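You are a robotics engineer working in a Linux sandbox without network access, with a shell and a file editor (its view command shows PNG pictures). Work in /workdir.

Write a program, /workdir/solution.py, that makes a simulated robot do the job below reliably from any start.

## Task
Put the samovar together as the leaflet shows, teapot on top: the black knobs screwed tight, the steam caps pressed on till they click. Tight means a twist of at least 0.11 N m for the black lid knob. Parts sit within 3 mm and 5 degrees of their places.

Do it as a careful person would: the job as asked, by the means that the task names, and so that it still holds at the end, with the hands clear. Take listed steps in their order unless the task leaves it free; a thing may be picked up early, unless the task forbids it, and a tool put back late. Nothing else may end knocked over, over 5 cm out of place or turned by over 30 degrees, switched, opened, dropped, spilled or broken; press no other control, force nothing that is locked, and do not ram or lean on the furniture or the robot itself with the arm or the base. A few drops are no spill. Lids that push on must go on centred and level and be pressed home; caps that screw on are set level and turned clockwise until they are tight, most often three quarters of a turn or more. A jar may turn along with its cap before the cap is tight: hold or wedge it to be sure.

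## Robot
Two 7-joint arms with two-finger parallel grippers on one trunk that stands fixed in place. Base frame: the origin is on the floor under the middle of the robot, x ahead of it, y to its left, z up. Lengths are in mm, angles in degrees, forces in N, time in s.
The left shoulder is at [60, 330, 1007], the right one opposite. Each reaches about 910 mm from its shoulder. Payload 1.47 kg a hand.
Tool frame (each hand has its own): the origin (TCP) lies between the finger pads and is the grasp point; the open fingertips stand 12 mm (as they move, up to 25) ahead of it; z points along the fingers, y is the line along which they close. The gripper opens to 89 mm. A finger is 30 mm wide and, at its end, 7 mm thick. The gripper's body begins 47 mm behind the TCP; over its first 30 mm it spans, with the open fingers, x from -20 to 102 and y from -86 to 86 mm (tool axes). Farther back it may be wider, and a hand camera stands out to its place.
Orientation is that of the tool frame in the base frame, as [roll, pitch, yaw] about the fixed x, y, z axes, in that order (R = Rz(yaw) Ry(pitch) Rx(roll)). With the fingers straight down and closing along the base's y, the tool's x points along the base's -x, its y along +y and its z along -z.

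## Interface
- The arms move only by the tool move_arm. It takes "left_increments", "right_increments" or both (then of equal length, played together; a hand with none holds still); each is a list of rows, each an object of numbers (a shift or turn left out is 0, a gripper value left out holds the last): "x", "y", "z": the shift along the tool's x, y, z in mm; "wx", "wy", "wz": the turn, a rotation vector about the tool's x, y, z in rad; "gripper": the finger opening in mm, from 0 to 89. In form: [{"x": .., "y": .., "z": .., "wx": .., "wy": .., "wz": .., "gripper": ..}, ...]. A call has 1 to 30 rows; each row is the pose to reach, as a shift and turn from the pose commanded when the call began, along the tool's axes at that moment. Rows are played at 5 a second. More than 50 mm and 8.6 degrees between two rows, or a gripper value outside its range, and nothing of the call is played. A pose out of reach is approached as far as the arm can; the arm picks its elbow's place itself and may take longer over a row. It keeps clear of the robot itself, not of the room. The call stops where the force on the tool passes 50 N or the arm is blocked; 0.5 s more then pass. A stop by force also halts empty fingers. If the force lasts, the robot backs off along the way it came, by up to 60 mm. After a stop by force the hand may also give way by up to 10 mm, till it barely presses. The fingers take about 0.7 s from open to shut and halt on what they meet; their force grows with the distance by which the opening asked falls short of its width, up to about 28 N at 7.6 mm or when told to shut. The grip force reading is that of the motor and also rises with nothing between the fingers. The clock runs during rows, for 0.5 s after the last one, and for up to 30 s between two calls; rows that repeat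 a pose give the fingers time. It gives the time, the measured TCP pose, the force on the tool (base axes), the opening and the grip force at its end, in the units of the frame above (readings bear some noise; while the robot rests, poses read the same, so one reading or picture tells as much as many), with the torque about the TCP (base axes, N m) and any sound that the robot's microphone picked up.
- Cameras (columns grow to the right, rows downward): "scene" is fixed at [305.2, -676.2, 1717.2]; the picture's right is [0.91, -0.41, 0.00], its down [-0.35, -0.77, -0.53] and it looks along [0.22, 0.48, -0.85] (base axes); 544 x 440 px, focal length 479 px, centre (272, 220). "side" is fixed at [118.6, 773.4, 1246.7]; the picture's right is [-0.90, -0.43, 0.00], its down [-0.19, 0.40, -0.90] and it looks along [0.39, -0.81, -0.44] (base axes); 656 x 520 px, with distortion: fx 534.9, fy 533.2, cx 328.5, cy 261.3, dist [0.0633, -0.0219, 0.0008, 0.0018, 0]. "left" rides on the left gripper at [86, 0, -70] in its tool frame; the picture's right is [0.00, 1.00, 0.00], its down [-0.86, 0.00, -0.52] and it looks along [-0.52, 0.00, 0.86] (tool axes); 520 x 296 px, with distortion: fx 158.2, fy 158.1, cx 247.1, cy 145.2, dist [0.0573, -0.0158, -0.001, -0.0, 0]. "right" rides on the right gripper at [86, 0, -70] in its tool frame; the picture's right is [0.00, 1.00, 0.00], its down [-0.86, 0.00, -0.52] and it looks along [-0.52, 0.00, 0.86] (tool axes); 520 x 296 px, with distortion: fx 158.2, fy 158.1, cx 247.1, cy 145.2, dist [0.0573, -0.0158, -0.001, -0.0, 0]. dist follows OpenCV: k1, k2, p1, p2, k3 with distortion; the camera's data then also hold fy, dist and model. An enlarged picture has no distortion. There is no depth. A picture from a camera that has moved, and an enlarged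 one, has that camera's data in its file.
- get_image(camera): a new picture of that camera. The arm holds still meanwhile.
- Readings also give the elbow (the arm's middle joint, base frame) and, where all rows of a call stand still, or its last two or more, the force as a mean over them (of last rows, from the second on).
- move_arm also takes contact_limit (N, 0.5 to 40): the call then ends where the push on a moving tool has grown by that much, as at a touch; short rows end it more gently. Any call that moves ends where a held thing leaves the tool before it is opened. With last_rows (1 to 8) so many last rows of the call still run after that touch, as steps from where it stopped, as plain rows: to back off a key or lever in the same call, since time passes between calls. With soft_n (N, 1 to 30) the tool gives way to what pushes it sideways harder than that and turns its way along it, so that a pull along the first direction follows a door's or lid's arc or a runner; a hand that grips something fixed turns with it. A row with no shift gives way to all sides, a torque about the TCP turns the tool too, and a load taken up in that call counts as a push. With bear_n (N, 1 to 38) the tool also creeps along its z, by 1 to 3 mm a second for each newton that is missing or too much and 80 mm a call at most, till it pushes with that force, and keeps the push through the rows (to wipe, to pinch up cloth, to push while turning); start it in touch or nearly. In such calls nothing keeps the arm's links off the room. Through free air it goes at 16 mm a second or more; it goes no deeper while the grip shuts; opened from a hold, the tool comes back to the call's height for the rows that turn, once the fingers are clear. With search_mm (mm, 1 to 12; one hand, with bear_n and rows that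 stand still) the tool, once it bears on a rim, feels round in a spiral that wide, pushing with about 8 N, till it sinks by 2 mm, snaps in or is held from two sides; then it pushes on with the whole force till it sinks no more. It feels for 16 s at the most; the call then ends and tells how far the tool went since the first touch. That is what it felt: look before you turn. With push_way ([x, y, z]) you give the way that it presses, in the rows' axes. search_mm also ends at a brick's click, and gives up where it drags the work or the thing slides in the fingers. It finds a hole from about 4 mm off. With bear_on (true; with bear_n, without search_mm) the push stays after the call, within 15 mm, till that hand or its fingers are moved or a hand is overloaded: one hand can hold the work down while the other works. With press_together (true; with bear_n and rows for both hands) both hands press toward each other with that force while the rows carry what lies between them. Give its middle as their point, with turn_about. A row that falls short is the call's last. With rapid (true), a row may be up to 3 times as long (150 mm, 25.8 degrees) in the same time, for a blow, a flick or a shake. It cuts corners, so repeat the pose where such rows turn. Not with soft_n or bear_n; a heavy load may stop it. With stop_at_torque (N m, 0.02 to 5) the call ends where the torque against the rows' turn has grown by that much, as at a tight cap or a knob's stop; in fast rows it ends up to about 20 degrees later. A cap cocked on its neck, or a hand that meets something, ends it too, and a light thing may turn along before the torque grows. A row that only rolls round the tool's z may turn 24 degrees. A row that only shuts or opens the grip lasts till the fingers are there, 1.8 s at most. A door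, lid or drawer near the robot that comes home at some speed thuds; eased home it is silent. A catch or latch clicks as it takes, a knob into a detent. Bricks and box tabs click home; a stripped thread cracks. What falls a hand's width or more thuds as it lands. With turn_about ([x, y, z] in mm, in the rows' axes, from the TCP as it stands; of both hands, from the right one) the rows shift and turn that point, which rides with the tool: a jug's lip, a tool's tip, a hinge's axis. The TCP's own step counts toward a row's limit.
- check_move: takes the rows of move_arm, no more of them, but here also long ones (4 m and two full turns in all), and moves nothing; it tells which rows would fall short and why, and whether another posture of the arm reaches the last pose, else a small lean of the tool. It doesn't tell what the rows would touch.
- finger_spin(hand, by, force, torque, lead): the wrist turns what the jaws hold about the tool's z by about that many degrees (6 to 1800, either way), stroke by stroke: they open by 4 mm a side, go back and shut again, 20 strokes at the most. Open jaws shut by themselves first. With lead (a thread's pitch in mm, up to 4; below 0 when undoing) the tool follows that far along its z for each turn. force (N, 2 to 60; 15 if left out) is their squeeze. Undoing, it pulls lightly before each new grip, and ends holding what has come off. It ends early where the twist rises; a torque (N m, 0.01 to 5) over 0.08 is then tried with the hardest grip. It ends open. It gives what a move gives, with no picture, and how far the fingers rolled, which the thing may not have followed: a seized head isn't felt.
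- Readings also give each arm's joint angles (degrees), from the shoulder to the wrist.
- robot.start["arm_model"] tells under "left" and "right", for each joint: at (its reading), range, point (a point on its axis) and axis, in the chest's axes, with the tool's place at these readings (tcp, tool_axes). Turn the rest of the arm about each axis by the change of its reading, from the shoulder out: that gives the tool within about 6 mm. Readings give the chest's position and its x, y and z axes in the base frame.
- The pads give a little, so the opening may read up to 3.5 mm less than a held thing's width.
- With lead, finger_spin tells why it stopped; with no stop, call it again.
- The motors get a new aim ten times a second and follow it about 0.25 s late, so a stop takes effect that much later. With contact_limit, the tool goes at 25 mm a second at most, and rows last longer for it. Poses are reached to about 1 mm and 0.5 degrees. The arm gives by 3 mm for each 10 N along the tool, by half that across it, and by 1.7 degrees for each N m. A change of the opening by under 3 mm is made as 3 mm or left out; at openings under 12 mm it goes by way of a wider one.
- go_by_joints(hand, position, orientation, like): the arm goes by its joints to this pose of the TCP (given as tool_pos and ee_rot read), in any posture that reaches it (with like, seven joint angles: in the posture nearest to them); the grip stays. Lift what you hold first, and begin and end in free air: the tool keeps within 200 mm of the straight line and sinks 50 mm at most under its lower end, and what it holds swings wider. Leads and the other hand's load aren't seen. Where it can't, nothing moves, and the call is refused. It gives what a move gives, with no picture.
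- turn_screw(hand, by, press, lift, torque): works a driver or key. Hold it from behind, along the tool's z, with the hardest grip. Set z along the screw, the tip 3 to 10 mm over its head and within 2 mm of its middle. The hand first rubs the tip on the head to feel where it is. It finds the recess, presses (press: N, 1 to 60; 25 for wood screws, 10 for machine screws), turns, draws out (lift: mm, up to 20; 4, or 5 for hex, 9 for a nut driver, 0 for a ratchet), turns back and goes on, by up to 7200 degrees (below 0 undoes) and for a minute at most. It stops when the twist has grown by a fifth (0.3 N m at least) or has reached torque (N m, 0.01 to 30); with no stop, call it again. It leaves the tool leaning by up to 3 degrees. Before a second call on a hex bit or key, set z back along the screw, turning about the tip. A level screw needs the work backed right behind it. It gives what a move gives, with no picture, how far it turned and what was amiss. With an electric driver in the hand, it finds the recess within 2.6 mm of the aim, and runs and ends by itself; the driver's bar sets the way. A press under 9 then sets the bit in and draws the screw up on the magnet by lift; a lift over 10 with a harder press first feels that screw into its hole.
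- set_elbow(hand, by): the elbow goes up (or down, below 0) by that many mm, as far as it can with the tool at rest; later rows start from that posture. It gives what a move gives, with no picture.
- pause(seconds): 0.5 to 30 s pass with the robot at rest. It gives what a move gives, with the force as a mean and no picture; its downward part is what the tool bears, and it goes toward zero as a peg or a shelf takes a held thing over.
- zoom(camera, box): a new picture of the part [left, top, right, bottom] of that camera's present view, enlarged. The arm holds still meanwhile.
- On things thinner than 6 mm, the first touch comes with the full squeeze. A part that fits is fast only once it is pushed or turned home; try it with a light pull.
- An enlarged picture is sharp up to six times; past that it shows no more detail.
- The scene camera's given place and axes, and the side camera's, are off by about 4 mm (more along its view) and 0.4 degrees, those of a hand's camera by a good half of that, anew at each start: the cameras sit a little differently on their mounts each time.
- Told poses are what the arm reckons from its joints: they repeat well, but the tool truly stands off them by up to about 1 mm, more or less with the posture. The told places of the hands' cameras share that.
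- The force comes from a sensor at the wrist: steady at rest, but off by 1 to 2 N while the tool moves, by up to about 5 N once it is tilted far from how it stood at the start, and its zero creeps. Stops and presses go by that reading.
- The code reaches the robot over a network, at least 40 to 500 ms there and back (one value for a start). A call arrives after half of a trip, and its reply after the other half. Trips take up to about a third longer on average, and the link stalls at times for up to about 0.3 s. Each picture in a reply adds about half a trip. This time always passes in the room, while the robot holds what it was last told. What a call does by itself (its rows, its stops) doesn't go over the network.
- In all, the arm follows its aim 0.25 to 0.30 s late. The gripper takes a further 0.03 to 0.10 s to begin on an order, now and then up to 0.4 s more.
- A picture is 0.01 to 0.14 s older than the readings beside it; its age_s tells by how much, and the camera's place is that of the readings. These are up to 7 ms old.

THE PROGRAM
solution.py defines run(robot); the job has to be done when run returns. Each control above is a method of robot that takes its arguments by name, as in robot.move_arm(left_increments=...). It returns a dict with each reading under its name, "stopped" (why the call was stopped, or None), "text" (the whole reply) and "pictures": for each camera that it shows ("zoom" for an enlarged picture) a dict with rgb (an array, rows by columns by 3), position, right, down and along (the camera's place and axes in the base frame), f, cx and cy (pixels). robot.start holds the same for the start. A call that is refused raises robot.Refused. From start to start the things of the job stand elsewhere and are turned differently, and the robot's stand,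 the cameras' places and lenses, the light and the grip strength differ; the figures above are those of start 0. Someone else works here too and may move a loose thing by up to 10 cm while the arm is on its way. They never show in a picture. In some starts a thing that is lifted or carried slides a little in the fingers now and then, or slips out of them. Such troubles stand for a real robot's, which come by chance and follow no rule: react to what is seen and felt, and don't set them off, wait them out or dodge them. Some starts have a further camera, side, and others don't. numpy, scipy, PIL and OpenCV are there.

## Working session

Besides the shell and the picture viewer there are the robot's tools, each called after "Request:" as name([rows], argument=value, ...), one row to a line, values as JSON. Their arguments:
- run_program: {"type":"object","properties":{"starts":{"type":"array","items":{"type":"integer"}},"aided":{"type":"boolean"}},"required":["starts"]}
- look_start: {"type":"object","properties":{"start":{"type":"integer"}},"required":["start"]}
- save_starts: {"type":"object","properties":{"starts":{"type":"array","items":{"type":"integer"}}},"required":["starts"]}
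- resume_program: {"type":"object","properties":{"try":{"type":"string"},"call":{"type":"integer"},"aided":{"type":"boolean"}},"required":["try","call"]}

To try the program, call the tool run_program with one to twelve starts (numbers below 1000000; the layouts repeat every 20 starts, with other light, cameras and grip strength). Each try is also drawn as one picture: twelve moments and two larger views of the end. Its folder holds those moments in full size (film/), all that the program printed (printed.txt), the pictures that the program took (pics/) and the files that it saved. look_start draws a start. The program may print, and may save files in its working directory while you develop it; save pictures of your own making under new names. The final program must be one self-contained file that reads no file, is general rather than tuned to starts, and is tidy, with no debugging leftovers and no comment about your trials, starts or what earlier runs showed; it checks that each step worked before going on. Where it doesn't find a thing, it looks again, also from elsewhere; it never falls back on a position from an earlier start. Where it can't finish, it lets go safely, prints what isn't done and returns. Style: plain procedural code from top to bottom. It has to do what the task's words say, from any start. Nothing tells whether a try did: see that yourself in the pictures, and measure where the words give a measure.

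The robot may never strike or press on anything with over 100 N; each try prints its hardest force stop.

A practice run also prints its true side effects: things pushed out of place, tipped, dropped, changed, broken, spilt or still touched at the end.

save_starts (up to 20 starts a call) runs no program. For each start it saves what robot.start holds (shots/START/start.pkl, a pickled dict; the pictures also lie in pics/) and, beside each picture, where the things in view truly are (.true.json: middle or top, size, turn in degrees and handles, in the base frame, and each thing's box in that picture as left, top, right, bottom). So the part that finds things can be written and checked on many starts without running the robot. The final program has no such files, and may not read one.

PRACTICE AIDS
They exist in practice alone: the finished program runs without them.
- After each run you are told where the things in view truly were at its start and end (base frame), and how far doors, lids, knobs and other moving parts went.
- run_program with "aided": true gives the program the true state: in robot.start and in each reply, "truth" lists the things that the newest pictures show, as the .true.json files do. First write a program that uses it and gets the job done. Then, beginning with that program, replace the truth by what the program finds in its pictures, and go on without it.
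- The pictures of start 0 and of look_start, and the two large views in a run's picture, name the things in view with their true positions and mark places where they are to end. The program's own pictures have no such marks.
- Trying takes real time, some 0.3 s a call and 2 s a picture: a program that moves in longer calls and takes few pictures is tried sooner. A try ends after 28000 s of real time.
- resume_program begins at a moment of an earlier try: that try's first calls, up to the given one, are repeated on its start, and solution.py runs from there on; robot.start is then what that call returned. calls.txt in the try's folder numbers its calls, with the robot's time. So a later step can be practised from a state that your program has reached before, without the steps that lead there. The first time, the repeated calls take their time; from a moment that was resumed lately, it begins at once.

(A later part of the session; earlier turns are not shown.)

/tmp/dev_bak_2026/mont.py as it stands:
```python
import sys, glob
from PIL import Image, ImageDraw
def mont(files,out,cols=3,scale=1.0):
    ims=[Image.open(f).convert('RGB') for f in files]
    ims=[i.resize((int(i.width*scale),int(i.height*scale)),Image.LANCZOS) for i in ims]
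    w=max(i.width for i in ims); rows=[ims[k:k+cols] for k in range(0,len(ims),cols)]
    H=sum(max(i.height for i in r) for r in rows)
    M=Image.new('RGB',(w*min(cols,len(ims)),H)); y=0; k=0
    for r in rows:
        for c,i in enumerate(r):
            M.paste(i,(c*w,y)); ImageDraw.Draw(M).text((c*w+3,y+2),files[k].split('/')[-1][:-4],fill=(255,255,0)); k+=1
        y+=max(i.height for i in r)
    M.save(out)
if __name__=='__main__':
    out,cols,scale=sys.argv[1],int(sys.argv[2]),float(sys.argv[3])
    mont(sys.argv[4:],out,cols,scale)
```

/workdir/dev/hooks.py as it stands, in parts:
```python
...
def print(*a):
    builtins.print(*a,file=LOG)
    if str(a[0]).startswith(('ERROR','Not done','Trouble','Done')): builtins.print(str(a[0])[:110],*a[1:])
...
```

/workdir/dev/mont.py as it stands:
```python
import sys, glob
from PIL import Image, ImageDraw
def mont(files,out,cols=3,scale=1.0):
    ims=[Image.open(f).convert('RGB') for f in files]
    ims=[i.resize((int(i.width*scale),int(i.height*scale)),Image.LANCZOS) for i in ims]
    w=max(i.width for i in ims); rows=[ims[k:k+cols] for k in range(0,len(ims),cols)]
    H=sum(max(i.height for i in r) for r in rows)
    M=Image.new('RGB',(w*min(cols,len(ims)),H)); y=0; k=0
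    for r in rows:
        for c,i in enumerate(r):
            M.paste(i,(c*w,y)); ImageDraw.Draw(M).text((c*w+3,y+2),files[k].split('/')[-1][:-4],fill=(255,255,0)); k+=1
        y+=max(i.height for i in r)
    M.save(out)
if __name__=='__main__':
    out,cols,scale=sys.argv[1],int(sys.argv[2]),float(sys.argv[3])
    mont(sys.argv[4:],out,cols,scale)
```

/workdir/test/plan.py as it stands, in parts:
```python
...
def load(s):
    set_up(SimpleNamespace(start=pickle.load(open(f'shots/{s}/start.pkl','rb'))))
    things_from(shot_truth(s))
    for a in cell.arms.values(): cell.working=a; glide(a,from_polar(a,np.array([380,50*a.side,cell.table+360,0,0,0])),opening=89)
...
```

View /workdir/pics/m.png

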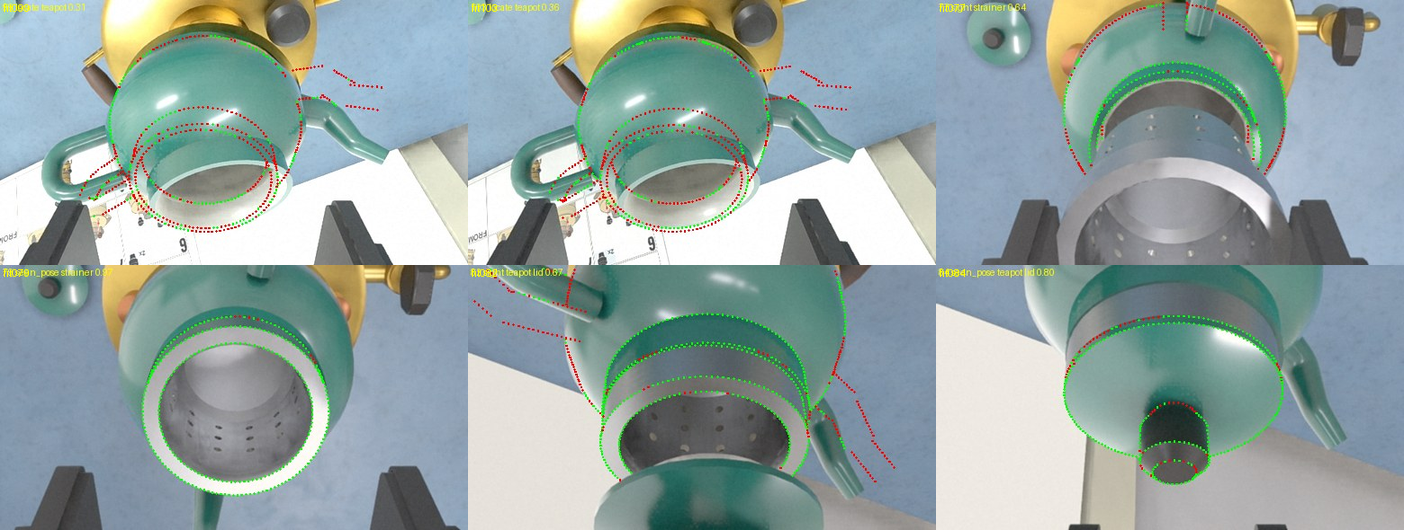

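```bash
cd /workdir && sed -n 383,408p runs/023_start64/log.txt | sed "s/{'hardest.*//" | cut -c1-200; python dev/mont.py pics/m.png 2 1 runs/023_start64/fit073.jpg runs/023_start64/fit074.jpg; cat > /tmp/j.py <<'E'
import pickle,sys
J=pickle.load(open(sys.argv[1]+'/joints.pkl','rb'))
for j in J:
    if int(sys.argv[2])<=j[0]<=int(sys.argv[3]): print(j[0],j[1],j[2],j[3],j[4],j[5],j[6])
E
python /tmp/j.py runs/023_start64 95 108; python /tmp/j.py runs/020_start46 108 113
```

```text
  fit71 #426 check_hold teapot share 0.74 d[-0.52  0.46 -0.28  0.47  0.46  0.33] -> [500.1 -340.0 784.3 | az 26.6 lean 0.6]
    #427 t899 move_arm right n20 {} p[544.9, 90.3, 1081.1] F[-1.2, 0.6, -2.2] T[-0.09, -0.19, -0.04] o55.1 g28.2  
    #428 t900 move_arm right n1 {} p[545.0, 90.4, 1081.7] F[-1.1, 0.4, -2.4] T[-0.07, -0.18, -0.05] o55.1 g27.3  
  fit72 #429 sight teapot share 0.84 d[-0.11 -0.18  0.03  0.    0.    0.  ] -> [545.8 90.3 982.4 | az 0.0 lean 0.0]
  fit73 #430 check_hold teapot share 0.71 d[ 1.67  0.29  0.74  0.15 -1.34  0.73] -> [546.8 90.3 1003.3 | az 91.0 lean 1.4]
    #431 t902 move_arm right n3 {} p[545.6, 90.6, 1069.1] F[-0.9, 0.8, -2.7] T[-0.11, -0.17, -0.06] o55.1 g28.2  
    #432 t904 move_arm right n3 {'contact_limit': 4} p[545.4, 90.1, 1052.4] F[-1.0, 0.3, -2.3] T[-0.04, -0.19, -0.04] o55.1 g27.7 stopped in row 3 (right hand): touch 
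    #433 t906 move_arm right n1 {} p[545.4, 90.2, 1052.6] F[-0.71, 0.43, -1.11] T[-0.04, -0.08, -0.02] o62.1 g0.0  
    #434 t907 move_arm right n3 {} p[534.0, 87.2, 1095.0] F[-0.6, 0.5, -0.4] T[-0.07, -0.11, -0.02] o62.1 g0.1  
  fit74 #435 seen_pose teapot share 0.68 d[ 0.32  0.34  0.27  0.1  -0.73  0.45] -> [546.1 90.6 973.7 | az 90.6 lean 0.7]
  == state 11 at call 435
STEP strainer final  left [329.1 -175.1 799.1 | az -94.0 lean 8.0] [546.0 93.4 1062.1 | az -89.4 lean 8.0] [-44. -19.  -5. 114.  -2.  85.   2.] real 1074
    #436 t914 move_arm right n20 {} p[523.1, -445.7, 1095.6] F[-0.8, -0.4, -0.2] T[0.04, -0.11, 0.0] o62.1 g0.0  
    #437 t917 move_arm right n14 {} p[303.6, -620.2, 1100.5] F[0.3, -0.2, -0.3] T[0.02, 0.02, -0.01] o62.1 g0.1  
    #438 t922 move_arm left n20 {} p[330.2, 123.1, 885.4] F[0.0, -1.0, -1.4] T[0.12, 0.01, 0.02] o68.7 g0.1  
    #439 t926 move_arm left n14 {} p[330.9, -171.8, 826.3] F[0.2, -0.9, -1.3] T[0.11, 0.04, 0.01] o68.7 g0.1  
    #440 t927 move_arm left n2 {} p[329.3, -172.7, 827.3] F[0.3, -0.9, -1.5] T[0.1, 0.06, 0.01] o68.7 g0.1  
  fit75 #441 locate strainer share 0.80 d[-0.49 -0.35 -0.06  0.    0.    0.  ] -> [328.4 -178.2 739.3 | az -94.0 lean 0.0]
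    #442 t929 move_arm left n3 {} p[328.6, -173.0, 817.2] F[0.2, -1.1, -1.3] T[0.13, 0.04, 0.01] o68.7 g0.2  
    #443 t931 move_arm left n2 {'contact_limit': 3} p[328.4, -175.3, 799.3] F[0.1, -1.0, -1.4] T[0.11, 0.04, 0.02] o68.7 g0.2  
    #444 t933 move_arm left n1 {} p[328.4, -175.4, 799.5] F[0.18, -1.08, -1.05] T[0.12, 0.06, 0.01] o51.3 g27.9  
    #445 t934 move_arm left n3 {} p[328.4, -175.8, 844.0] F[0.3, -0.9, -1.6] T[0.1, 0.06, 0.01] o51.3 g28.3  
  fit76 #446 check_hold strainer share 0.86 d[-0.14 -0.18  0.09 -0.01  0.15  0.13] -> [328.0 -178.8 783.9 | az -93.9 lean 0.2]
    #447 t940 move_arm left n20 {} p[534.8, 66.8, 1119.7] F[0.1, -1.5, -1.8] T[0.17, 0.02, 0.01] o51.3 g28.2  
    #448 t941 move_arm left n3 {} p[545.9, 93.6, 1111.6] F[0.4, -1.0, -1.4] T[0.13, 0.07, 0.0] o51.3 g28.4  
  fit77 #449 sight strainer share 0.64 d[-0.82  0.28 -0.01  0.    0.    0.  ] -> [545.3 90.9 1028.4 | az 0.0 lean 0.0]
95 move_arm right [544.9, -73.6, 768.3] [-179.9, 12.2, -89.9] [-7.4, 34.3, 33.5, 115.2, -13.0, 31.4, 121.4] [262.9, -326.8, 1225.0]
96 move_arm right [544.2, -83.6, 813.7] [-179.9, 12.2, -89.9] [-11.2, 27.9, 36.9, 116.0, -8.5, 36.7, 118.4] [237.0, -333.0, 1245.8]
97 move_arm right [545.8, -136.3, 849.4] [-138.3, -19.8, 22.4] [-61.9, 60.6, 75.4, 123.1, -21.0, 35.7, -11.9] [228.0, -537.2, 1139.9]
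98 move_arm right [544.5, -161.6, 792.1] [179.7, -62.0, 90.3] [-72.0, 92.8, 74.0, 120.2, -39.6, 40.6, -75.7] [197.9, -592.0, 978.1]
100 move_arm right [544.6, -160.6, 777.1] [179.7, -62.0, 90.2] [-71.4, 93.8, 72.5, 119.4, -40.1, 39.9, -76.9] [200.0, -590.0, 972.0]
101 move_arm right [545.1, -142.5, 767.6] [179.7, -62.0, 90.2] [-68.8, 94.2, 71.2, 119.0, -41.0, 37.3, -76.2] [212.0, -582.9, 969.0]
102 move_arm right [545.0, -142.4, 767.9] [179.7, -62.0, 90.3] [-68.8, 94.2, 71.2, 119.0, -41.0, 37.3, -76.2] [212.0, -582.9, 969.0]
103 move_arm right [544.5, -142.1, 812.9] [179.7, -61.9, 90.2] [-70.2, 91.7, 75.9, 121.4, -40.2, 39.1, -72.0] [206.8, -588.1, 985.8]
105 move_arm right [550.3, -110.3, 790.4] [176.8, -62.3, 92.7] [-64.9, 93.4, 73.1, 119.5, -42.4, 33.8, -72.5] [229.1, -572.9, 974.9]
106 move_arm right [551.0, -109.7, 790.2] [176.8, -62.1, 92.8] [-64.6, 93.2, 73.1, 119.4, -42.2, 33.8, -72.6] [230.1, -572.1, 975.8]
107 pause right [551.1, -109.7, 790.2] [176.7, -62.1, 92.8] [-64.6, 93.2, 73.1, 119.4, -42.2, 33.8, -72.6] [230.1, -572.1, 975.8]
108 move_arm right [544.6, -144.1, 810.8] [180.0, -62.3, 90.2] [-70.2, 91.7, 75.7, 121.0, -39.1, 39.4, -73.2] [207.1, -587.9, 986.0]
108 move_arm right [545.0, -59.7, 780.8] [-180.0, -62.4, 90.2] [-54.6, 84.9, 68.6, 119.8, -27.4, 23.5, -79.3] [270.0, -541.0, 1014.1]
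111 move_arm right [545.0, -59.7, 780.7] [-180.0, -62.4, 90.2] [-54.6, 84.9, 68.6, 119.8, -27.4, 23.5, -79.3] [270.0, -541.0, 1014.1]
112 move_arm right [545.3, -100.9, 801.3] [-179.9, -62.4, 90.1] [-61.6, 83.3, 71.1, 121.8, -26.2, 28.9, -80.4] [243.1, -563.9, 1023.9]
```

View /workdir/pics/m.png

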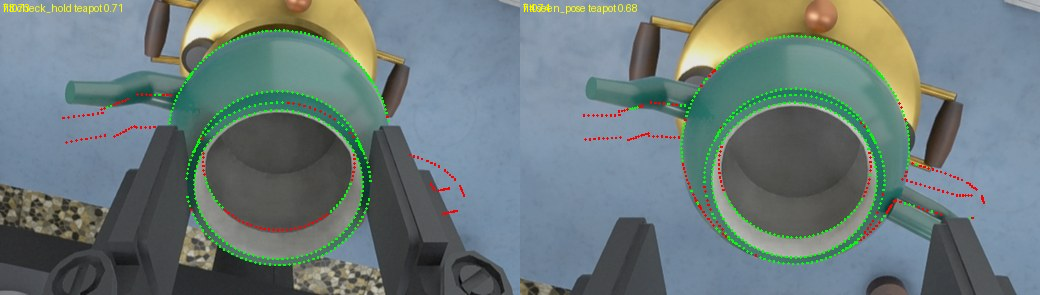

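```bash
cd /workdir && grep -n "^ *10[4-7]\b" runs/023_start64/calls.txt | cut -c1-150; sed -n 46,47p runs/023_start64/log.txt | cut -c130-700; cp solution.py /tmp/solution_023.py; cat > solution.py <<'E'
def run(robot):
    print(robot.start["text"][:1500])
    for c in ("scene","side","left","right"):
        try: robot.get_image(camera=c)
        except robot.Refused as e: print(c,e)
E
```

```text
104:104 250.0 s zoom
105:105 251.8 s move_arm
106:106 253.1 s move_arm
107:107 254.8 s pause
m leant on something, up to 39 N': '', 'hardest press of base, trunk or arm so far': '39 N'}
ight hand): the arm was blocked (forearm on something outside) {'the right forearm leant on something, up to 55 N': '', 'hardest press of base, trunk or arm so far': '54 N', 'stops so far': 1}
```

Request:
resume_program(try="023_start64", call=106)

```text
start 64: the program ran to its end; ended at 255 s after 4 calls; force stops 0; side effects: sv drawer is still touched; sv pot is still touched; picture: runs/024_start64/film.png
truly, at the start (base frame, mm): ash pan middle [549.0, -111.0, 749.0], turned -62.0 degrees; samovar tap plug middle [317.0, 36.0, 769.0], turned 50.0 degrees; copper fire tube middle [604.0, 305.0, 812.0], turned -66.0 degrees; charcoal basket middle [604.0, 226.0, 796.0], turned 1.0 degrees; brass samovar lid middle [395.0, 288.0, 755.0], turned 93.0 degrees; brass teapot crown middle [486.0, 505.0, 765.0], turned -2.0 degrees; green teapot middle [502.0, -341.0, 771.0], turned -153.0 degrees; tea strainer middle [328.0, -178.0, 762.0], turned 160.0 degrees; green teapot lid middle [689.0, 116.0, 755.0], turned -114.0 degrees; black lid knob middle [573.0, 405.0, 753.0], turned 10.0 degrees; black lid knob middle [297.0, -82.0, 753.0], turned -18.0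 degrees; copper steam cap middle [326.0, 434.0, 748.0], turned 135.0 degrees; copper steam cap middle [341.0, 145.0, 748.0], turned 19.0 degrees; brass samovar boiler middle [508.0, 90.0, 827.0], turned -90.0 degrees; samovar leaflet middle [731.0, -274.0, 873.0], turned -91.0 degrees
truly, at the end (base frame, mm): ash pan middle [552.0, -46.0, 772.0], turned -90.0 degrees; samovar tap plug middle [437.0, 90.0, 845.0], turned 90.0 degrees; copper fire tube middle [604.0, 305.0, 812.0], turned -66.0 degrees; charcoal basket middle [604.0, 226.0, 796.0], turned 1.0 degrees; brass samovar lid middle [395.0, 288.0, 755.0], turned 93.0 degrees; brass teapot crown middle [486.0, 505.0, 765.0], turned -2.0 degrees; green teapot middle [507.0, -329.0, 772.0], turned -153.0 degrees; tea strainer middle [328.0, -178.0, 762.0], turned 160.0 degrees; green teapot lid middle [689.0, 116.0, 755.0], turned -114.0 degrees; black lid knob middle [573.0, 405.0, 753.0], turned 10.0 degrees; black lid knob middle [297.0, -82.0, 753.0], turned -18.0 degrees; copper steam cap middle [326.0, 434.0, 748.0], turned 135.0 degrees; copper steam cap middle [341.0, 145.0, 748.0], turned 19.0 degrees; brass samovar boiler middle [508.0, 90.0, 827.0], turned -90.0 degrees; samovar leaflet middle [731.0, -274.0, 873.0], turned -91.0 degrees
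time_s: 253.1
left_tool_pos: [303.7, 621.3, 1099.8]
left_ee_rot: [-179.9, -0.1, 49.9]
left_contact_force: [0.0, -0.9, -0.5]
left_torque: [0.15, 0.01, 0.01]
left_opening: 88.7
left_grip_force: 0.0
left_joint angles: [-44.8, -18.9, -4.2, 114.2, -1.5, 84.6, 1.3]
left_elbow: [25.0, 301.0, 1301.2]
right_tool_pos: [550.9, -109.8, 790.3]
right_ee_rot: [176.8, -62.1, 92.8]
right_contact_force: [1.2, 1.3, -0.7]
right_torque: [-0.16, 0.08, 0.16]
right_opening: 16.8
right_grip_force: 27.4
right_joint angles: [-64.6, 93.2, 73.1, 119.4, -42.2, 33.8, -72.6]
right_elbow: [230.0, -572.0, 976.0]
right joints allow a turn about the tool's z of: [320.0, -110.0]
the right forearm leant on something, up to 55 N
chest position: [-0.1, 0.1, 1007.0]
chest axes: [[1.0, 0.0, 0.0001], [0.0, 1.0, -0.0001], [-0.0001, 0.0001, 1.0]]
hardest press of base, trunk or arm so far: 54 N
stops so far: 1
stopped in row 2 (right hand): the arm was blocked (forearm on something outside); the commanded pose is now the measured one
```

```bash
cd /workdir && ls dev test && wc -l dev/*.py && cat build.sh && cat dev/a_geo.py
```

```text
dev:
a_geo.py
b_parts.py
c_fit.py
d_arm.py
e_find.py
f_look.py
g_plan.py
h_work.py
hooks.py
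i_fasten.py
load.py
mont.py
old
rect.py
tools.py
y_job.py

test:
cal.py
cands.py
cstat.py
data.py
find.py
flip.py
leaf.py
m1.py
m2.py
m3.py
m4.py
m5.py
m6.py
m7.py
m8.py
m9.py
nearby.py
pan.py
plan.py
refine.py
right.py
sdata.py
see.py
see2.py
sfind.py
shares.py
stud.py
table.py
templates.py
   234 dev/a_geo.py
    74 dev/b_parts.py
   176 dev/c_fit.py
   315 dev/d_arm.py
   253 dev/e_find.py
   184 dev/f_look.py
   321 dev/g_plan.py
   168 dev/h_work.py
    77 dev/hooks.py
   110 dev/i_fasten.py
     3 dev/load.py
    16 dev/mont.py
    27 dev/rect.py
    66 dev/tools.py
   210 dev/y_job.py
  2234 total
#!/bin/bash
# build.sh [dev main]: with a dev main, the hooks are added
cd /workdir
if [ -n "$1" ]; then cat dev/[a-y]_*.py dev/tools.py dev/hooks.py "$1" > solution.py; else cat dev/[a-z]_*.py > solution.py; fi
python -m py_compile solution.py && wc -l solution.py
from itertools import islice, product
from types import SimpleNamespace

import cv2
import numpy as np
from scipy import ndimage
from scipy.optimize import least_squares
from scipy.spatial import cKDTree
from scipy.spatial.transform import Rotation


# ---------------------------------------------------------------- poses (4 x 4, mm, degrees)

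def shift(x=0.0, y=0.0, z=0.0):
    pose = np.eye(4)
    pose[:3, 3] = x, y, z
    return pose


def turn(x=0.0, y=0.0, z=0.0):
    pose = np.eye(4)
    pose[:3, :3] = Rotation.from_rotvec([x, y, z], degrees=True).as_matrix()
    return pose


def inverse(pose):
    return np.linalg.inv(pose)


def place(pose, points):
    return np.asarray(points, float) @ pose[:3, :3].T + pose[:3, 3]


def moved(pose, step):
    """The pose shifted by step[:3] and turned about its own origin by step[3:], in the outer axes."""
    result = turn(*step[3:]) @ pose
    result[:3, 3] = pose[:3, 3] + step[:3]
    return result


def raised(pose, height):
    return shift(z=height) @ pose


def backed(pose, distance):
    return pose @ shift(z=-distance)


def swung(pose, point, angle):
    """The pose turned about the upright axis through a point."""
    return shift(*point) @ turn(z=angle) @ shift(*-point) @ pose


def difference(start, end):
    """The step that takes start to end."""
    rotation = Rotation.from_matrix(end[:3, :3] @ start[:3, :3].T).as_rotvec(degrees=True)
    return np.r_[end[:3, 3] - start[:3, 3], rotation]


def wrap(angle, period=360.0):
    return (angle + period / 2) % period - period / 2


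def bearing(vector):
    return np.degrees(np.arctan2(vector[1], vector[0]))


def lean(pose):
    return np.degrees(np.arccos(np.clip(pose[2, 2], -1, 1)))


def length(vector):
    return float(np.linalg.norm(vector))


# ---------------------------------------------------------------- solids

GRID = 5


def solid(outline, depth, at, colour):
    """An anticlockwise outline, spun about z (depth None) or drawn out along z over depth."""
    outline = np.array(outline, float)
    corner = outline.min(0) - 1
    size = np.ceil((outline.max(0) + 1 - corner) * GRID).astype(int)
    filled = np.zeros(size[::-1], np.uint8)
    cv2.fillPoly(filled, [np.round(((outline - corner) * GRID - 0.5) * 16).astype(np.int32)], 1, shift=4)
    return {"outline": outline, "depth": depth, "at": np.eye(4) if at is None else at,
            "colour": colour, "corner": corner, "filled": filled > 0}


def lathe(colour, outline, at=None):
    return solid(outline, None, at, colour)


def prism(colour, outline, low, high, at=None):
    return solid(outline, (low, high), at, colour)


def block(colour, x, y, z, at=None):
    return prism(colour, [(x[0], y[0]), (x[1], y[0]), (x[1], y[1]), (x[0], y[1])], *z, at)


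def rods(colour, path, radius):
    result = []
    for start, end in zip(np.array(path[:-1], float), np.array(path[1:], float)):
        span = length(end - start)
        at = shift(*start) @ turn(z=bearing(end - start)) @ turn(y=np.degrees(np.arccos((end - start)[2] / span)))
        result.append(lathe(colour, [(0, 0), (radius, 0), (radius, span), (0, span)], at))
        result[-1]["open ends"] = True
    return result


def posed(solids, pose):
    return [dict(item, at=pose @ item["at"]) for item in solids]


def inside(item, points):
    """Which of the points, given in the solid's own frame, lie in it."""
    if item["depth"] is None:
        first, second, within = np.hypot(points[..., 0], points[..., 1]), points[..., 2], True
    else:
        first, second = points[..., 0], points[..., 1]
        within = (points[..., 2] > item["depth"][0]) & (points[..., 2] < item["depth"][1])
    rows, columns = item["filled"].shape
    column = np.clip((first - item["corner"][0]) * GRID, 0, columns - 1).astype(int)
    row = np.clip((second - item["corner"][1]) * GRID, 0, rows - 1).astype(int)
    return item["filled"][row, column] & within


def bounds(item):
    low, high = item["outline"].min(0), item["outline"].max(0)
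    if item["depth"] is None:
        return np.array([-high[0], -high[0], low[1]]), np.array([high[0], high[0], high[1]])
    return np.r_[low, item["depth"][0]], np.r_[high, item["depth"][1]]


def hidden(solids, points, eye):
    """Which points the solids hide from the eye."""
    result = np.zeros(len(points), bool)
    for item in solids:
        back = inverse(item["at"])
        start = place(back, points)
        way = place(back, eye) - start
        span = np.linalg.norm(way, axis=1)
        way = way / span[:, None] + 1e-9
        low, high = bounds(item)
        enter = np.minimum((low - start) / way, (high - start) / way).max(1).clip(0.7)
        leave = np.minimum(np.maximum((low - start) / way, (high - start) / way).min(1), span)
        rays = np.flatnonzero((leave > enter) & ~result)
        if len(rays):
            steps = np.linspace(0, 1, int((leave - enter)[rays].max() / 0.8) + 2)
            along = enter[rays, None] + (leave - enter)[rays, None] * steps
            result[rays] = inside(item, start[rays, None] + along[..., None] * way[rays, None]).any(1)
    return result


def stretch(start, end, spacing):
    count = max(1, int(round(length(end - start) / spacing)))
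    return start + (end - start) * ((np.arange(count) + 0.5) / count)[:, None]


def ring(radius, height, spacing):
    angles = np.linspace(0, 2 * np.pi, max(8, int(2 * np.pi * radius / spacing)), endpoint=False)
    return np.column_stack([radius * np.cos(angles), radius * np.sin(angles), np.full(len(angles), height)])


def outward(outline):
    sides = np.roll(outline, -1, axis=0) - outline
    return np.column_stack([sides[:, 1], -sides[:, 0]]) / np.linalg.norm(sides, axis=1)[:, None]


def lathe_edges(item, eye, spacing):
    outline, normals = item["outline"], outward(item["outline"])
    for index, (radius, height) in enumerate(outline):
        before, after = normals[index - 1], normals[index]
        if radius > 0 and not item.get("open ends"):
            points = ring(radius, height, spacing)
            radial = points * [1, 1, 0] / radius
            first, second = radial * before[0] + [0, 0, before[1]], radial * after[0] + [0, 0, after[1]]
            facing = [((eye - points) * normal).sum(1) > 0 for normal in (first, second)]
            keep = (facing[0] | facing[1]) if before @ after < 0.82 else (facing[0] ^ facing[1])
            yield points[keep], np.cross([0, 0, 1], radial)[keep], (first + second)[keep]
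        next_radius, next_height = outline[(index + 1) % len(outline)]
        if after[0] > 0.05:
            cosine = (radius - after[1] * (eye[2] - height) / after[0]) / max(length(eye[:2]), 1e-6)
            for side in (1, -1) if abs(cosine) < 1 else ():
                angle = np.arctan2(eye[1], eye[0]) + side * np.arccos(cosine)
                radial = np.array([np.cos(angle), np.sin(angle), 0])
                start, end = radial * radius + [0, 0, height], radial * next_radius + [0, 0, next_height]
                yield stretch(start, end, spacing), end - start, radial * after[0] + [0, 0, after[1]]


def prism_edges(item, spacing):
    outline, normals = item["outline"], outward(item["outline"])
    for index, corner in enumerate(outline):
        start, end = np.r_[corner, item["depth"][0]], np.r_[corner, item["depth"][1]]
        yield stretch(start, end, spacing), end - start, np.r_[normals[index - 1] + normals[index], 0]
        for height, side in zip(item["depth"], (-1, 1)):
            start, end = np.r_[corner, height], np.r_[outline[(index + 1) % len(outline)], height]
            yield stretch(start, end, spacing), end - start, np.r_[normals[index], side]


def visible_edges(solids, eye, spacing, screens=()):
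    """Points on the edges and outlines that the eye sees, and the edges' directions there."""
    points, ways, lifted = [], [], []
    for item in solids:
        spun = item["depth"] is None
        own_eye = place(inverse(item["at"]), eye)
        for spots, way, out in lathe_edges(item, own_eye, spacing) if spun else prism_edges(item, spacing):
            out = out / np.linalg.norm(out, axis=-1, keepdims=True)
            way = way / np.linalg.norm(way, axis=-1, keepdims=True)
            points.append(place(item["at"], spots))
            lifted.append(place(item["at"], spots + 0.4 * out))
            ways.append(np.broadcast_to(way, spots.shape) @ item["at"][:3, :3].T)
    points, ways, lifted = np.vstack(points), np.vstack(ways), np.vstack(lifted)
    seen = ~hidden(list(solids) + list(screens), lifted, eye)
    return points[seen], ways[seen]


def surface(solids, spacing):
    """Points spread over the solids' surfaces."""
    points = []
    for item in solids:
        outline = item["outline"]
        rim = np.vstack([outline] + [stretch(a, b, spacing) for a, b in zip(outline, np.roll(outline, -1, axis=0))])
        if item["depth"] is None:
            spots = [ring(radius, height, spacing) for radius, height in rim if radius > 0]
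        else:
            low, high = item["depth"]
            heights = np.linspace(low, high, int((high - low) / spacing) + 2)
            spots = [np.column_stack([rim, np.full(len(rim), height)]) for height in heights]
        points.append(place(item["at"], np.vstack(spots)))
    return np.vstack(points)
```

```bash
cd /workdir && cat dev/b_parts.py dev/c_fit.py
```

```text
# ---------------------------------------------------------------- the parts; z = 0 is where each stands

ALONG_X = turn(y=90)
UPRIGHT_XZ = turn(x=90)

TAP_AT = shift(-107.9, 0, 0)
STUDS = [shift(0, 48, 0), shift(0, -48, 0)]
VENTS = [shift(48, 0, 0), shift(-48, 0, 0)]

BOILER = [
    lathe("brass", [(0, 36.5), (42, 36.5), (29, 45.5), (29, 58.5), (48, 65), (62.5, 79), (71.3, 99), (72, 120),
                    (70.5, 145), (63.8, 171), (65, 172), (65, 175), (61.3, 175), (60.4, 172), (67, 145), (67, 99),
                    (62, 85), (48, 73), (35, 70), (24.5, 70), (24.5, 100), (28.5, 109.7), (25.9, 109.7), (22.4, 103),
                    (22.4, 70), (0, 70)]),
    lathe("brass", [(0, 67.5), (8, 67.5), (11.9, 71.4), (11.9, 99.4), (8.9, 99.4), (7.3, 97.8), (7.3, 75.2),
                    (0, 75.2)], TAP_AT),
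    *rods("brass", [(-74, 0, 85.5), (-97, 0, 85.5)], 6.9),
    *rods("brass", [(-119, 0, 85.5), (-133, 0, 84.5), (-138.6, 0, 78.3), (-141, 0, 61)], 4.9),
    block("brass", (-54.3, 54.3), (-54.3, 54.3), (32.6, 36.5)),
    block("brass", (-54.3, 54.3), (-54.3, 54.3), (9.5, 12.6)),
    block("brass", (-52.8, -25.9), (-52.8, 52.8), (12.6, 32.6)),
    block("brass", (25.9, 52.8), (-52.8, 52.8), (12.6, 32.6)),
    *[item for x in (44, -44) for y in (44, -44) for item in rods("brass", [(x, y, 0), (x, y, 9.5)], 7)],
    *[item for side in (90, -90) for item in rods("brown", [(-21, side, 149), (21, side, 149)], 7)],
]

SHAPES = {
    "boiler": BOILER,
    "plug": [lathe("brass", [(0, 0), (5.6, 0), (6.9, 1.3), (6.9, 24), (11, 24), (11, 26.8), (5, 29), (0, 29)]),
             prism("black", [(-4.5, 28.6), (4.5, 28.6), (16.6, 37.6), (18, 49.8), (9, 57.8), (-9, 57.8), (-18, 49.8),
                             (-16.6, 37.6)], -4.9, 4.9, UPRIGHT_XZ)],
    "pan": [block("black", (-63.8, 18.4), (-25.3, 25.3), (0, 2.1)),
            block("black", (-63.8, 18.4), (-25.3, -23.4), (2.1, 18.2)),
            block("black", (-63.8, 18.4), (23.4, 25.3), (2.1, 18.2)),
            block("black", (-63.8, -61.5), (-23.4, 23.4), (2.1, 18.2)),
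            block("brass", (18.4, 21.3), (-29.8, 29.8), (0, 18.7)),
            *rods("brass", [(21.3, 0, 9.6), (43.4, 0, 9.6)], 3.7),
            lathe("black", [(0, 43.4), (5.8, 43.4), (8.2, 46.6), (8.2, 61.4), (5.6, 64.3), (0, 64.3)],
                  shift(z=9.6) @ ALONG_X)],
    "tube": [lathe("copper", [(20.6, 0), (21.85, 0), (21.85, 145), (20.6, 145)])],
    "basket": [lathe("black", [(0, 0), (15.8, 0), (18.6, 3), (18.6, 100.2), (21.4, 100.2), (21.4, 112.1),
                               (16.8, 112.1), (16.8, 3), (0, 3)])],
    "lid": [lathe("brass", [(55, 0), (57.4, 0), (57.4, 7), (65.9, 7), (65.9, 9), (48, 10.5), (26.9, 11), (25.9, 30),
                            (22.3, 30), (22.3, 8.3), (55, 7)]),
            *[lathe("steel", [(0, 10), (3, 10), (3, 19.8), (1.9, 21.2), (0, 21.2)], at) for at in STUDS],
            *[lathe("brass", [(0, 10), (4, 10), (4, 17.9), (2.9, 19.1), (0, 19.1)], at) for at in VENTS]],
    "knob": [lathe("black", [(0, 0), (6.9, 0), (6.9, 10.8), (11.5, 13.8), (11.5, 23.8), (8, 26.8), (0, 26.8)])],
    "cap": [lathe("copper", [(0, 0), (8, 0), (8, 11.7), (3.7, 14.8), (0, 14.8)])],
    "crown": [lathe("brass", [(22.3, 0), (25.9, 0), (25.9, 28), (35.7, 35.6), (42.5, 49.9), (38.9, 49.9),
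                              (30.9, 40.9), (30.9, 36), (22.3, 36)])],
    "teapot": [lathe("green", [(0, 0), (28.8, 0), (28.8, 6.2), (37.6, 14.2), (41.2, 24), (41.1, 33), (37, 43.8),
                               (27.5, 52.9), (27.5, 62.9), (25.2, 62.9), (25.2, 49), (0, 49)]),
               *rods("green", [(42, 0, 25), (54.2, 0, 32.7)], 6),
               *rods("green", [(54.2, 0, 32.7), (58.6, 0, 47.1)], 4.9),
               *rods("green", [(58.6, 0, 47.1), (67.6, 0, 57)], 3.7),
               *rods("green", [(-36, 0, 45.6), (-55.9, 0, 49.7), (-63.5, 0, 45.2), (-65.5, 0, 37), (-63.7, 0, 29.6),
                               (-58.6, 0, 25.9), (-43, 0, 22)], 3.8)],
    "strainer": [lathe("steel", [(0, 0), (19, 0), (23.2, 4.9), (23.2, 33.9), (26.45, 33.9), (26.45, 43.9),
                                 (21.8, 43.9), (21, 5), (0, 2)])],
    "teapot lid": [lathe("green", [(0, 0), (19.2, 0), (20.5, 6.8), (26.4, 6.8), (26.4, 8.8), (18, 11), (5.1, 13.5),
                                   (0, 13.5)]),
                   lathe("black", [(0, 13.5), (5.1, 13.5), (7.95, 17.7), (7.95, 26.7), (5, 29.7), (0, 29.7)])],
    "ring": [lathe("brown", [(7, 0), (21, 0), (21, 16), (7, 16)])],
    "leaflet": [prism("paper", [(0, 0), (190, 0), (185, 265)], -210, 210, UPRIGHT_XZ)],
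}

CLOUDS = {name: surface(solids, 12 if name == "leaflet" else 5) for name, solids in SHAPES.items()}
HEIGHTS = {name: cloud[:, 2].max() for name, cloud in CLOUDS.items()}

# A thing looks the same after 1 / symmetry of a turn.
ROUND = 24
SYMMETRY = dict.fromkeys(SHAPES, ROUND) | {"boiler": 1, "pan": 1, "teapot": 1, "leaflet": 1, "plug": 2, "lid": 2}


# ---------------------------------------------------------------- fitting shapes to pictures

def project(view, points):
    """Pixel places (column, row) of points, and their depths."""
    local = place(inverse(view["camera"]), points)
    depth = local[..., 2]
    x, y = local[..., 0] / np.maximum(depth, 1), local[..., 1] / np.maximum(depth, 1)
    if view.get("dist") is not None:
        k1, k2, p1, p2, _ = view["dist"]
        square = np.minimum(x * x + y * y, 4)
        radial = 1 + k1 * square + k2 * square ** 2
        x, y = (x * radial + 2 * p1 * x * y + p2 * (square + 2 * x * x),
                y * radial + p1 * (square + 2 * y * y) + 2 * p2 * x * y)
    return np.stack([view["cx"] + view["f"] * x, view["cy"] + view.get("fy", view["f"]) * y], -1) - 0.5, depth


def in_picture(view, pixels, margin=0):
    rows, columns = view["rgb"].shape[:2]
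    return ((pixels >= margin) & (pixels <= np.array([columns, rows]) - 1 - margin)).all(-1)


def sample(image, pixels):
    flat = pixels.reshape(-1, 2).astype(np.float32)
    flat = np.vstack([flat, np.zeros((-len(flat) % 512, 2), np.float32)]).reshape(-1, 512, 2)
    values = cv2.remap(image, flat, None, cv2.INTER_LINEAR)
    return values.reshape(-1, *image.shape[2:])[:pixels[..., 0].size].reshape(pixels.shape[:-1] + image.shape[2:])


def slopes(view):
    """The picture's colour slopes along its columns and rows, in units of its grain."""
    if "slopes" not in view:
        image = cv2.GaussianBlur(np.sqrt(view["rgb"].astype(np.float32) + 8), (0, 0), 1.0)
        both = cv2.Sobel(image, cv2.CV_32F, 1, 0), cv2.Sobel(image, cv2.CV_32F, 0, 1)
        grain = max(float(np.percentile(np.linalg.norm(both[0], axis=2), 40)), 0.12)
        view["slopes"] = both[0] / grain, both[1] / grain
    return view["slopes"]


def edge_strength(view, pixels, normals):
    """How clearly (0 to 1) an edge with the given normal runs through each pixel."""
    by_column, by_row = (sample(image, pixels) for image in slopes(view))
    across = np.linalg.norm(by_column * normals[..., :1] + by_row * normals[..., 1:], axis=-1)
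    along = np.linalg.norm(by_row * normals[..., :1] - by_column * normals[..., 1:], axis=-1)
    return np.maximum(across - along, 0)


def edges_in_view(view, solids, pose, screens=(), spacing=5.0):
    """The visible edge points of solids at a pose (own frame), with their pixels and picture normals."""
    back = inverse(pose)
    eye = place(back, view["camera"][:3, 3])
    middle = solids[0]["at"][:3, 3] + [0, 0, bounds(solids[0])[1][2]]
    points, ways = visible_edges(solids, eye, spacing * length(eye - middle) / view["f"], posed(screens, back))
    pixels, depth = project(view, place(pose, points))
    way = project(view, place(pose, points + 0.2 * ways))[0] - pixels
    size = np.linalg.norm(way, axis=1)
    keep = (depth > 20) & (size > 0.04 * view["f"] / np.maximum(depth, 20)) & in_picture(view, pixels, 3)
    return points[keep], pixels[keep], (way[:, ::-1] * [1, -1])[keep] / size[keep, None]


def match_edges(view, pixels, normals, reach):
    """For each expected edge pixel, the offset along its normal of the edge in the picture, and a weight."""
    offsets = np.arange(-reach, reach + 0.25, 0.5)
    spots = pixels[:, None] + offsets[:, None] * normals[:, None]
    along = normals[:, None, ::-1] * [1, -1]
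    strength = sum(edge_strength(view, spots + step * along, normals[:, None]) for step in (-1.5, 0, 1.5)) / 3
    middle = strength[:, 1:-1]
    peaks = (middle >= strength[:, :-2]) & (middle > strength[:, 2:])
    merit = peaks * middle / (middle + 4) * np.exp(-(offsets[1:-1] / reach) ** 2)
    best, each = merit.argmax(1) + 1, np.arange(len(pixels))
    before, top, after = strength[each, best - 1], strength[each, best], strength[each, best + 1]
    fine = (0.25 * (before - after) / np.minimum(before - 2 * top + after, -1e-6)).clip(-0.25, 0.25)
    return offsets[best] + fine, (merit.max(1) > 0) * top ** 2 / (top ** 2 + 9)


def best_slide(view, pixels, normals, reach):
    """The slide in the picture, up to reach pixels, that lays the expected edges on real ones; and its merit."""
    if "edge maps" not in view:
        rows, columns = view["rgb"].shape[:2]
        grid = np.stack(np.meshgrid(np.arange(columns), np.arange(rows)), -1)
        maps = [edge_strength(view, grid, np.array([np.cos(angle), np.sin(angle)], np.float32))
                for angle in np.arange(8) * np.pi / 8]
        view["edge maps"] = [cv2.GaussianBlur(each ** 2 / (each ** 2 + 16), (0, 0), 1.2) for each in maps]
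    reach = int(reach) + 1
    maps = [np.pad(each, reach) for each in view["edge maps"]]
    kinds = np.round(np.arctan2(normals[:, 1], normals[:, 0]) / (np.pi / 8)).astype(int) % 8
    total = np.zeros((2 * reach + 1, 2 * reach + 1), np.float32)
    for kind, (column, row) in zip(kinds, np.round(pixels).astype(int)):
        total += maps[kind][row:row + 2 * reach + 1, column:column + 2 * reach + 1]
    row, column = np.unravel_index(total.argmax(), total.shape)
    return np.array([column, row]) - reach, total.max() / max(len(pixels), 30)


def adjust(views, solids, poses_of, freedom, screens=(), first=0.0):
    """Find the values for which poses_of(values), one pose of the solids for each view, lays them on their
    edges. freedom: how far from zero each value is likely to be. Gives the values and the share of edges found."""
    freedom = np.array(freedom, float)
    nudges = np.diag(freedom)[freedom > 0]
    scaled, share = (first / freedom.clip(1e-9))[freedom > 0], 0.0
    for reach in (7, 5, 3.5, 2.5, 2.5):
        poses = poses_of(scaled @ nudges)
        nudged = [poses_of(scaled @ nudges + 0.01 * nudge) for nudge in nudges]
        effects, offsets, weights = [], [], []
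        for index, view in enumerate(views):
            points, pixels, normals = edges_in_view(view, solids, poses[index], screens)
            if len(points) < 12:
                continue
            offset, weight = match_edges(view, pixels, normals, reach)
            slides = np.array([project(view, place(each[index], points))[0] - pixels for each in nudged])
            effects.append((slides * normals).sum(2).T * 100)
            offsets.append(offset)
            weights.append(weight)
        if not effects:
            return scaled @ nudges, 0.0
        effect, offset, weight = np.vstack(effects), np.concatenate(offsets), np.concatenate(weights)
        step = np.zeros(len(nudges))
        for _ in range(6):
            trust = weight / (1 + ((offset - effect @ step) / (0.3 * reach)) ** 2) ** 2 / 4
            step = np.linalg.solve(effect.T @ (effect * trust[:, None]) + np.eye(len(step)),
                                   effect.T @ (offset * trust) - scaled)
        scaled = scaled + step
        share = float((weight * (abs(offset - effect @ step) < 1.3)).mean())
    return scaled @ nudges, share


def fit(view, solids, pose, freedom, screens=(), search=0.0, about=None):
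    """Lay solids on their edges in a picture. freedom: how far the pose may be off along and about the axes of
    the frame about; search: how far (mm) to look round first. Gives the pose and the share of edges found."""
    about = shift(*pose[:3, 3]) if about is None else about
    first = np.zeros(6)

    def varied(step):
        return about @ moved(np.eye(4), first + step) @ inverse(about) @ pose

    if search:
        points, pixels, normals = edges_in_view(view, solids, pose, screens)
        if len(points) < 12:
            return pose, 0.0
        middle = place(pose, points.mean(0))
        pixel, depth = project(view, middle)
        slide = best_slide(view, pixels, normals, search * view["f"] / depth)[0]
        effect = (project(view, middle + (about[:3, :3] * freedom[:3]).T * 0.01)[0] - pixel).T * 100
        first[:3] = np.linalg.solve(effect.T @ effect + np.eye(3) * 0.1, effect.T @ slide) * freedom[:3]
    step, share = adjust([view], solids, lambda values: [varied(values)], freedom, screens)
    return varied(step), share


def best_fit(view, solids, poses, *arguments):
    """The best of the fits from several first guesses."""
    return max((fit(view, solids, pose, *arguments) for pose in poses), key=lambda result: result[1])


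def fit_mount(views, boiler):
    """From views of the boiler from several sides: how the camera really sits on its mount, and the boiler."""
    def poses_of(values):
        mount, pose = moved(np.eye(4), values[:6]), moved(boiler, np.r_[values[6:9], 0, 0, values[9]])
        return [view["camera"] @ inverse(view["camera"] @ mount) @ shift(*slack) @ pose
                for view, slack in zip(views, values[10:].reshape(-1, 3))]

    def misses(scaled):
        pixels = [project(view, place(pose, marks))[0] - project(view, place(seen, marks))[0]
                  for view, pose, seen in zip(views, poses_of(np.r_[scaled * freedom[:10], no_slack]), found)]
        return np.r_[np.ravel(pixels) / 2, scaled]

    marks, no_slack = [(0, 0, 175), (-110, 0, 100), (0, 0, 100)], np.zeros(3 * len(views))
    freedom = np.r_[2.5, 2.5, 5, [0.25] * 3, 20, 20, 0.7, 3, no_slack + 0.3]
    share, values = 0.0, np.zeros(len(freedom))
    for angle in (0, 0, -4, 4):
        found = [fit(view, BOILER, pose @ turn(z=angle), (5, 5, 5, 0, 0, 1), search=12)[0]
                 for view, pose in zip(views, poses_of(values))]
        rough = np.r_[least_squares(misses, np.zeros(10), loss="soft_l1").x * freedom[:10], no_slack]
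        fine, fine_share = adjust(views, BOILER, poses_of, freedom, first=rough)
        if fine_share > share:
            values, share = fine, fine_share
    return moved(np.eye(4), values[:6]), moved(boiler, np.r_[values[6:9], 0, 0, values[9]]), share
```

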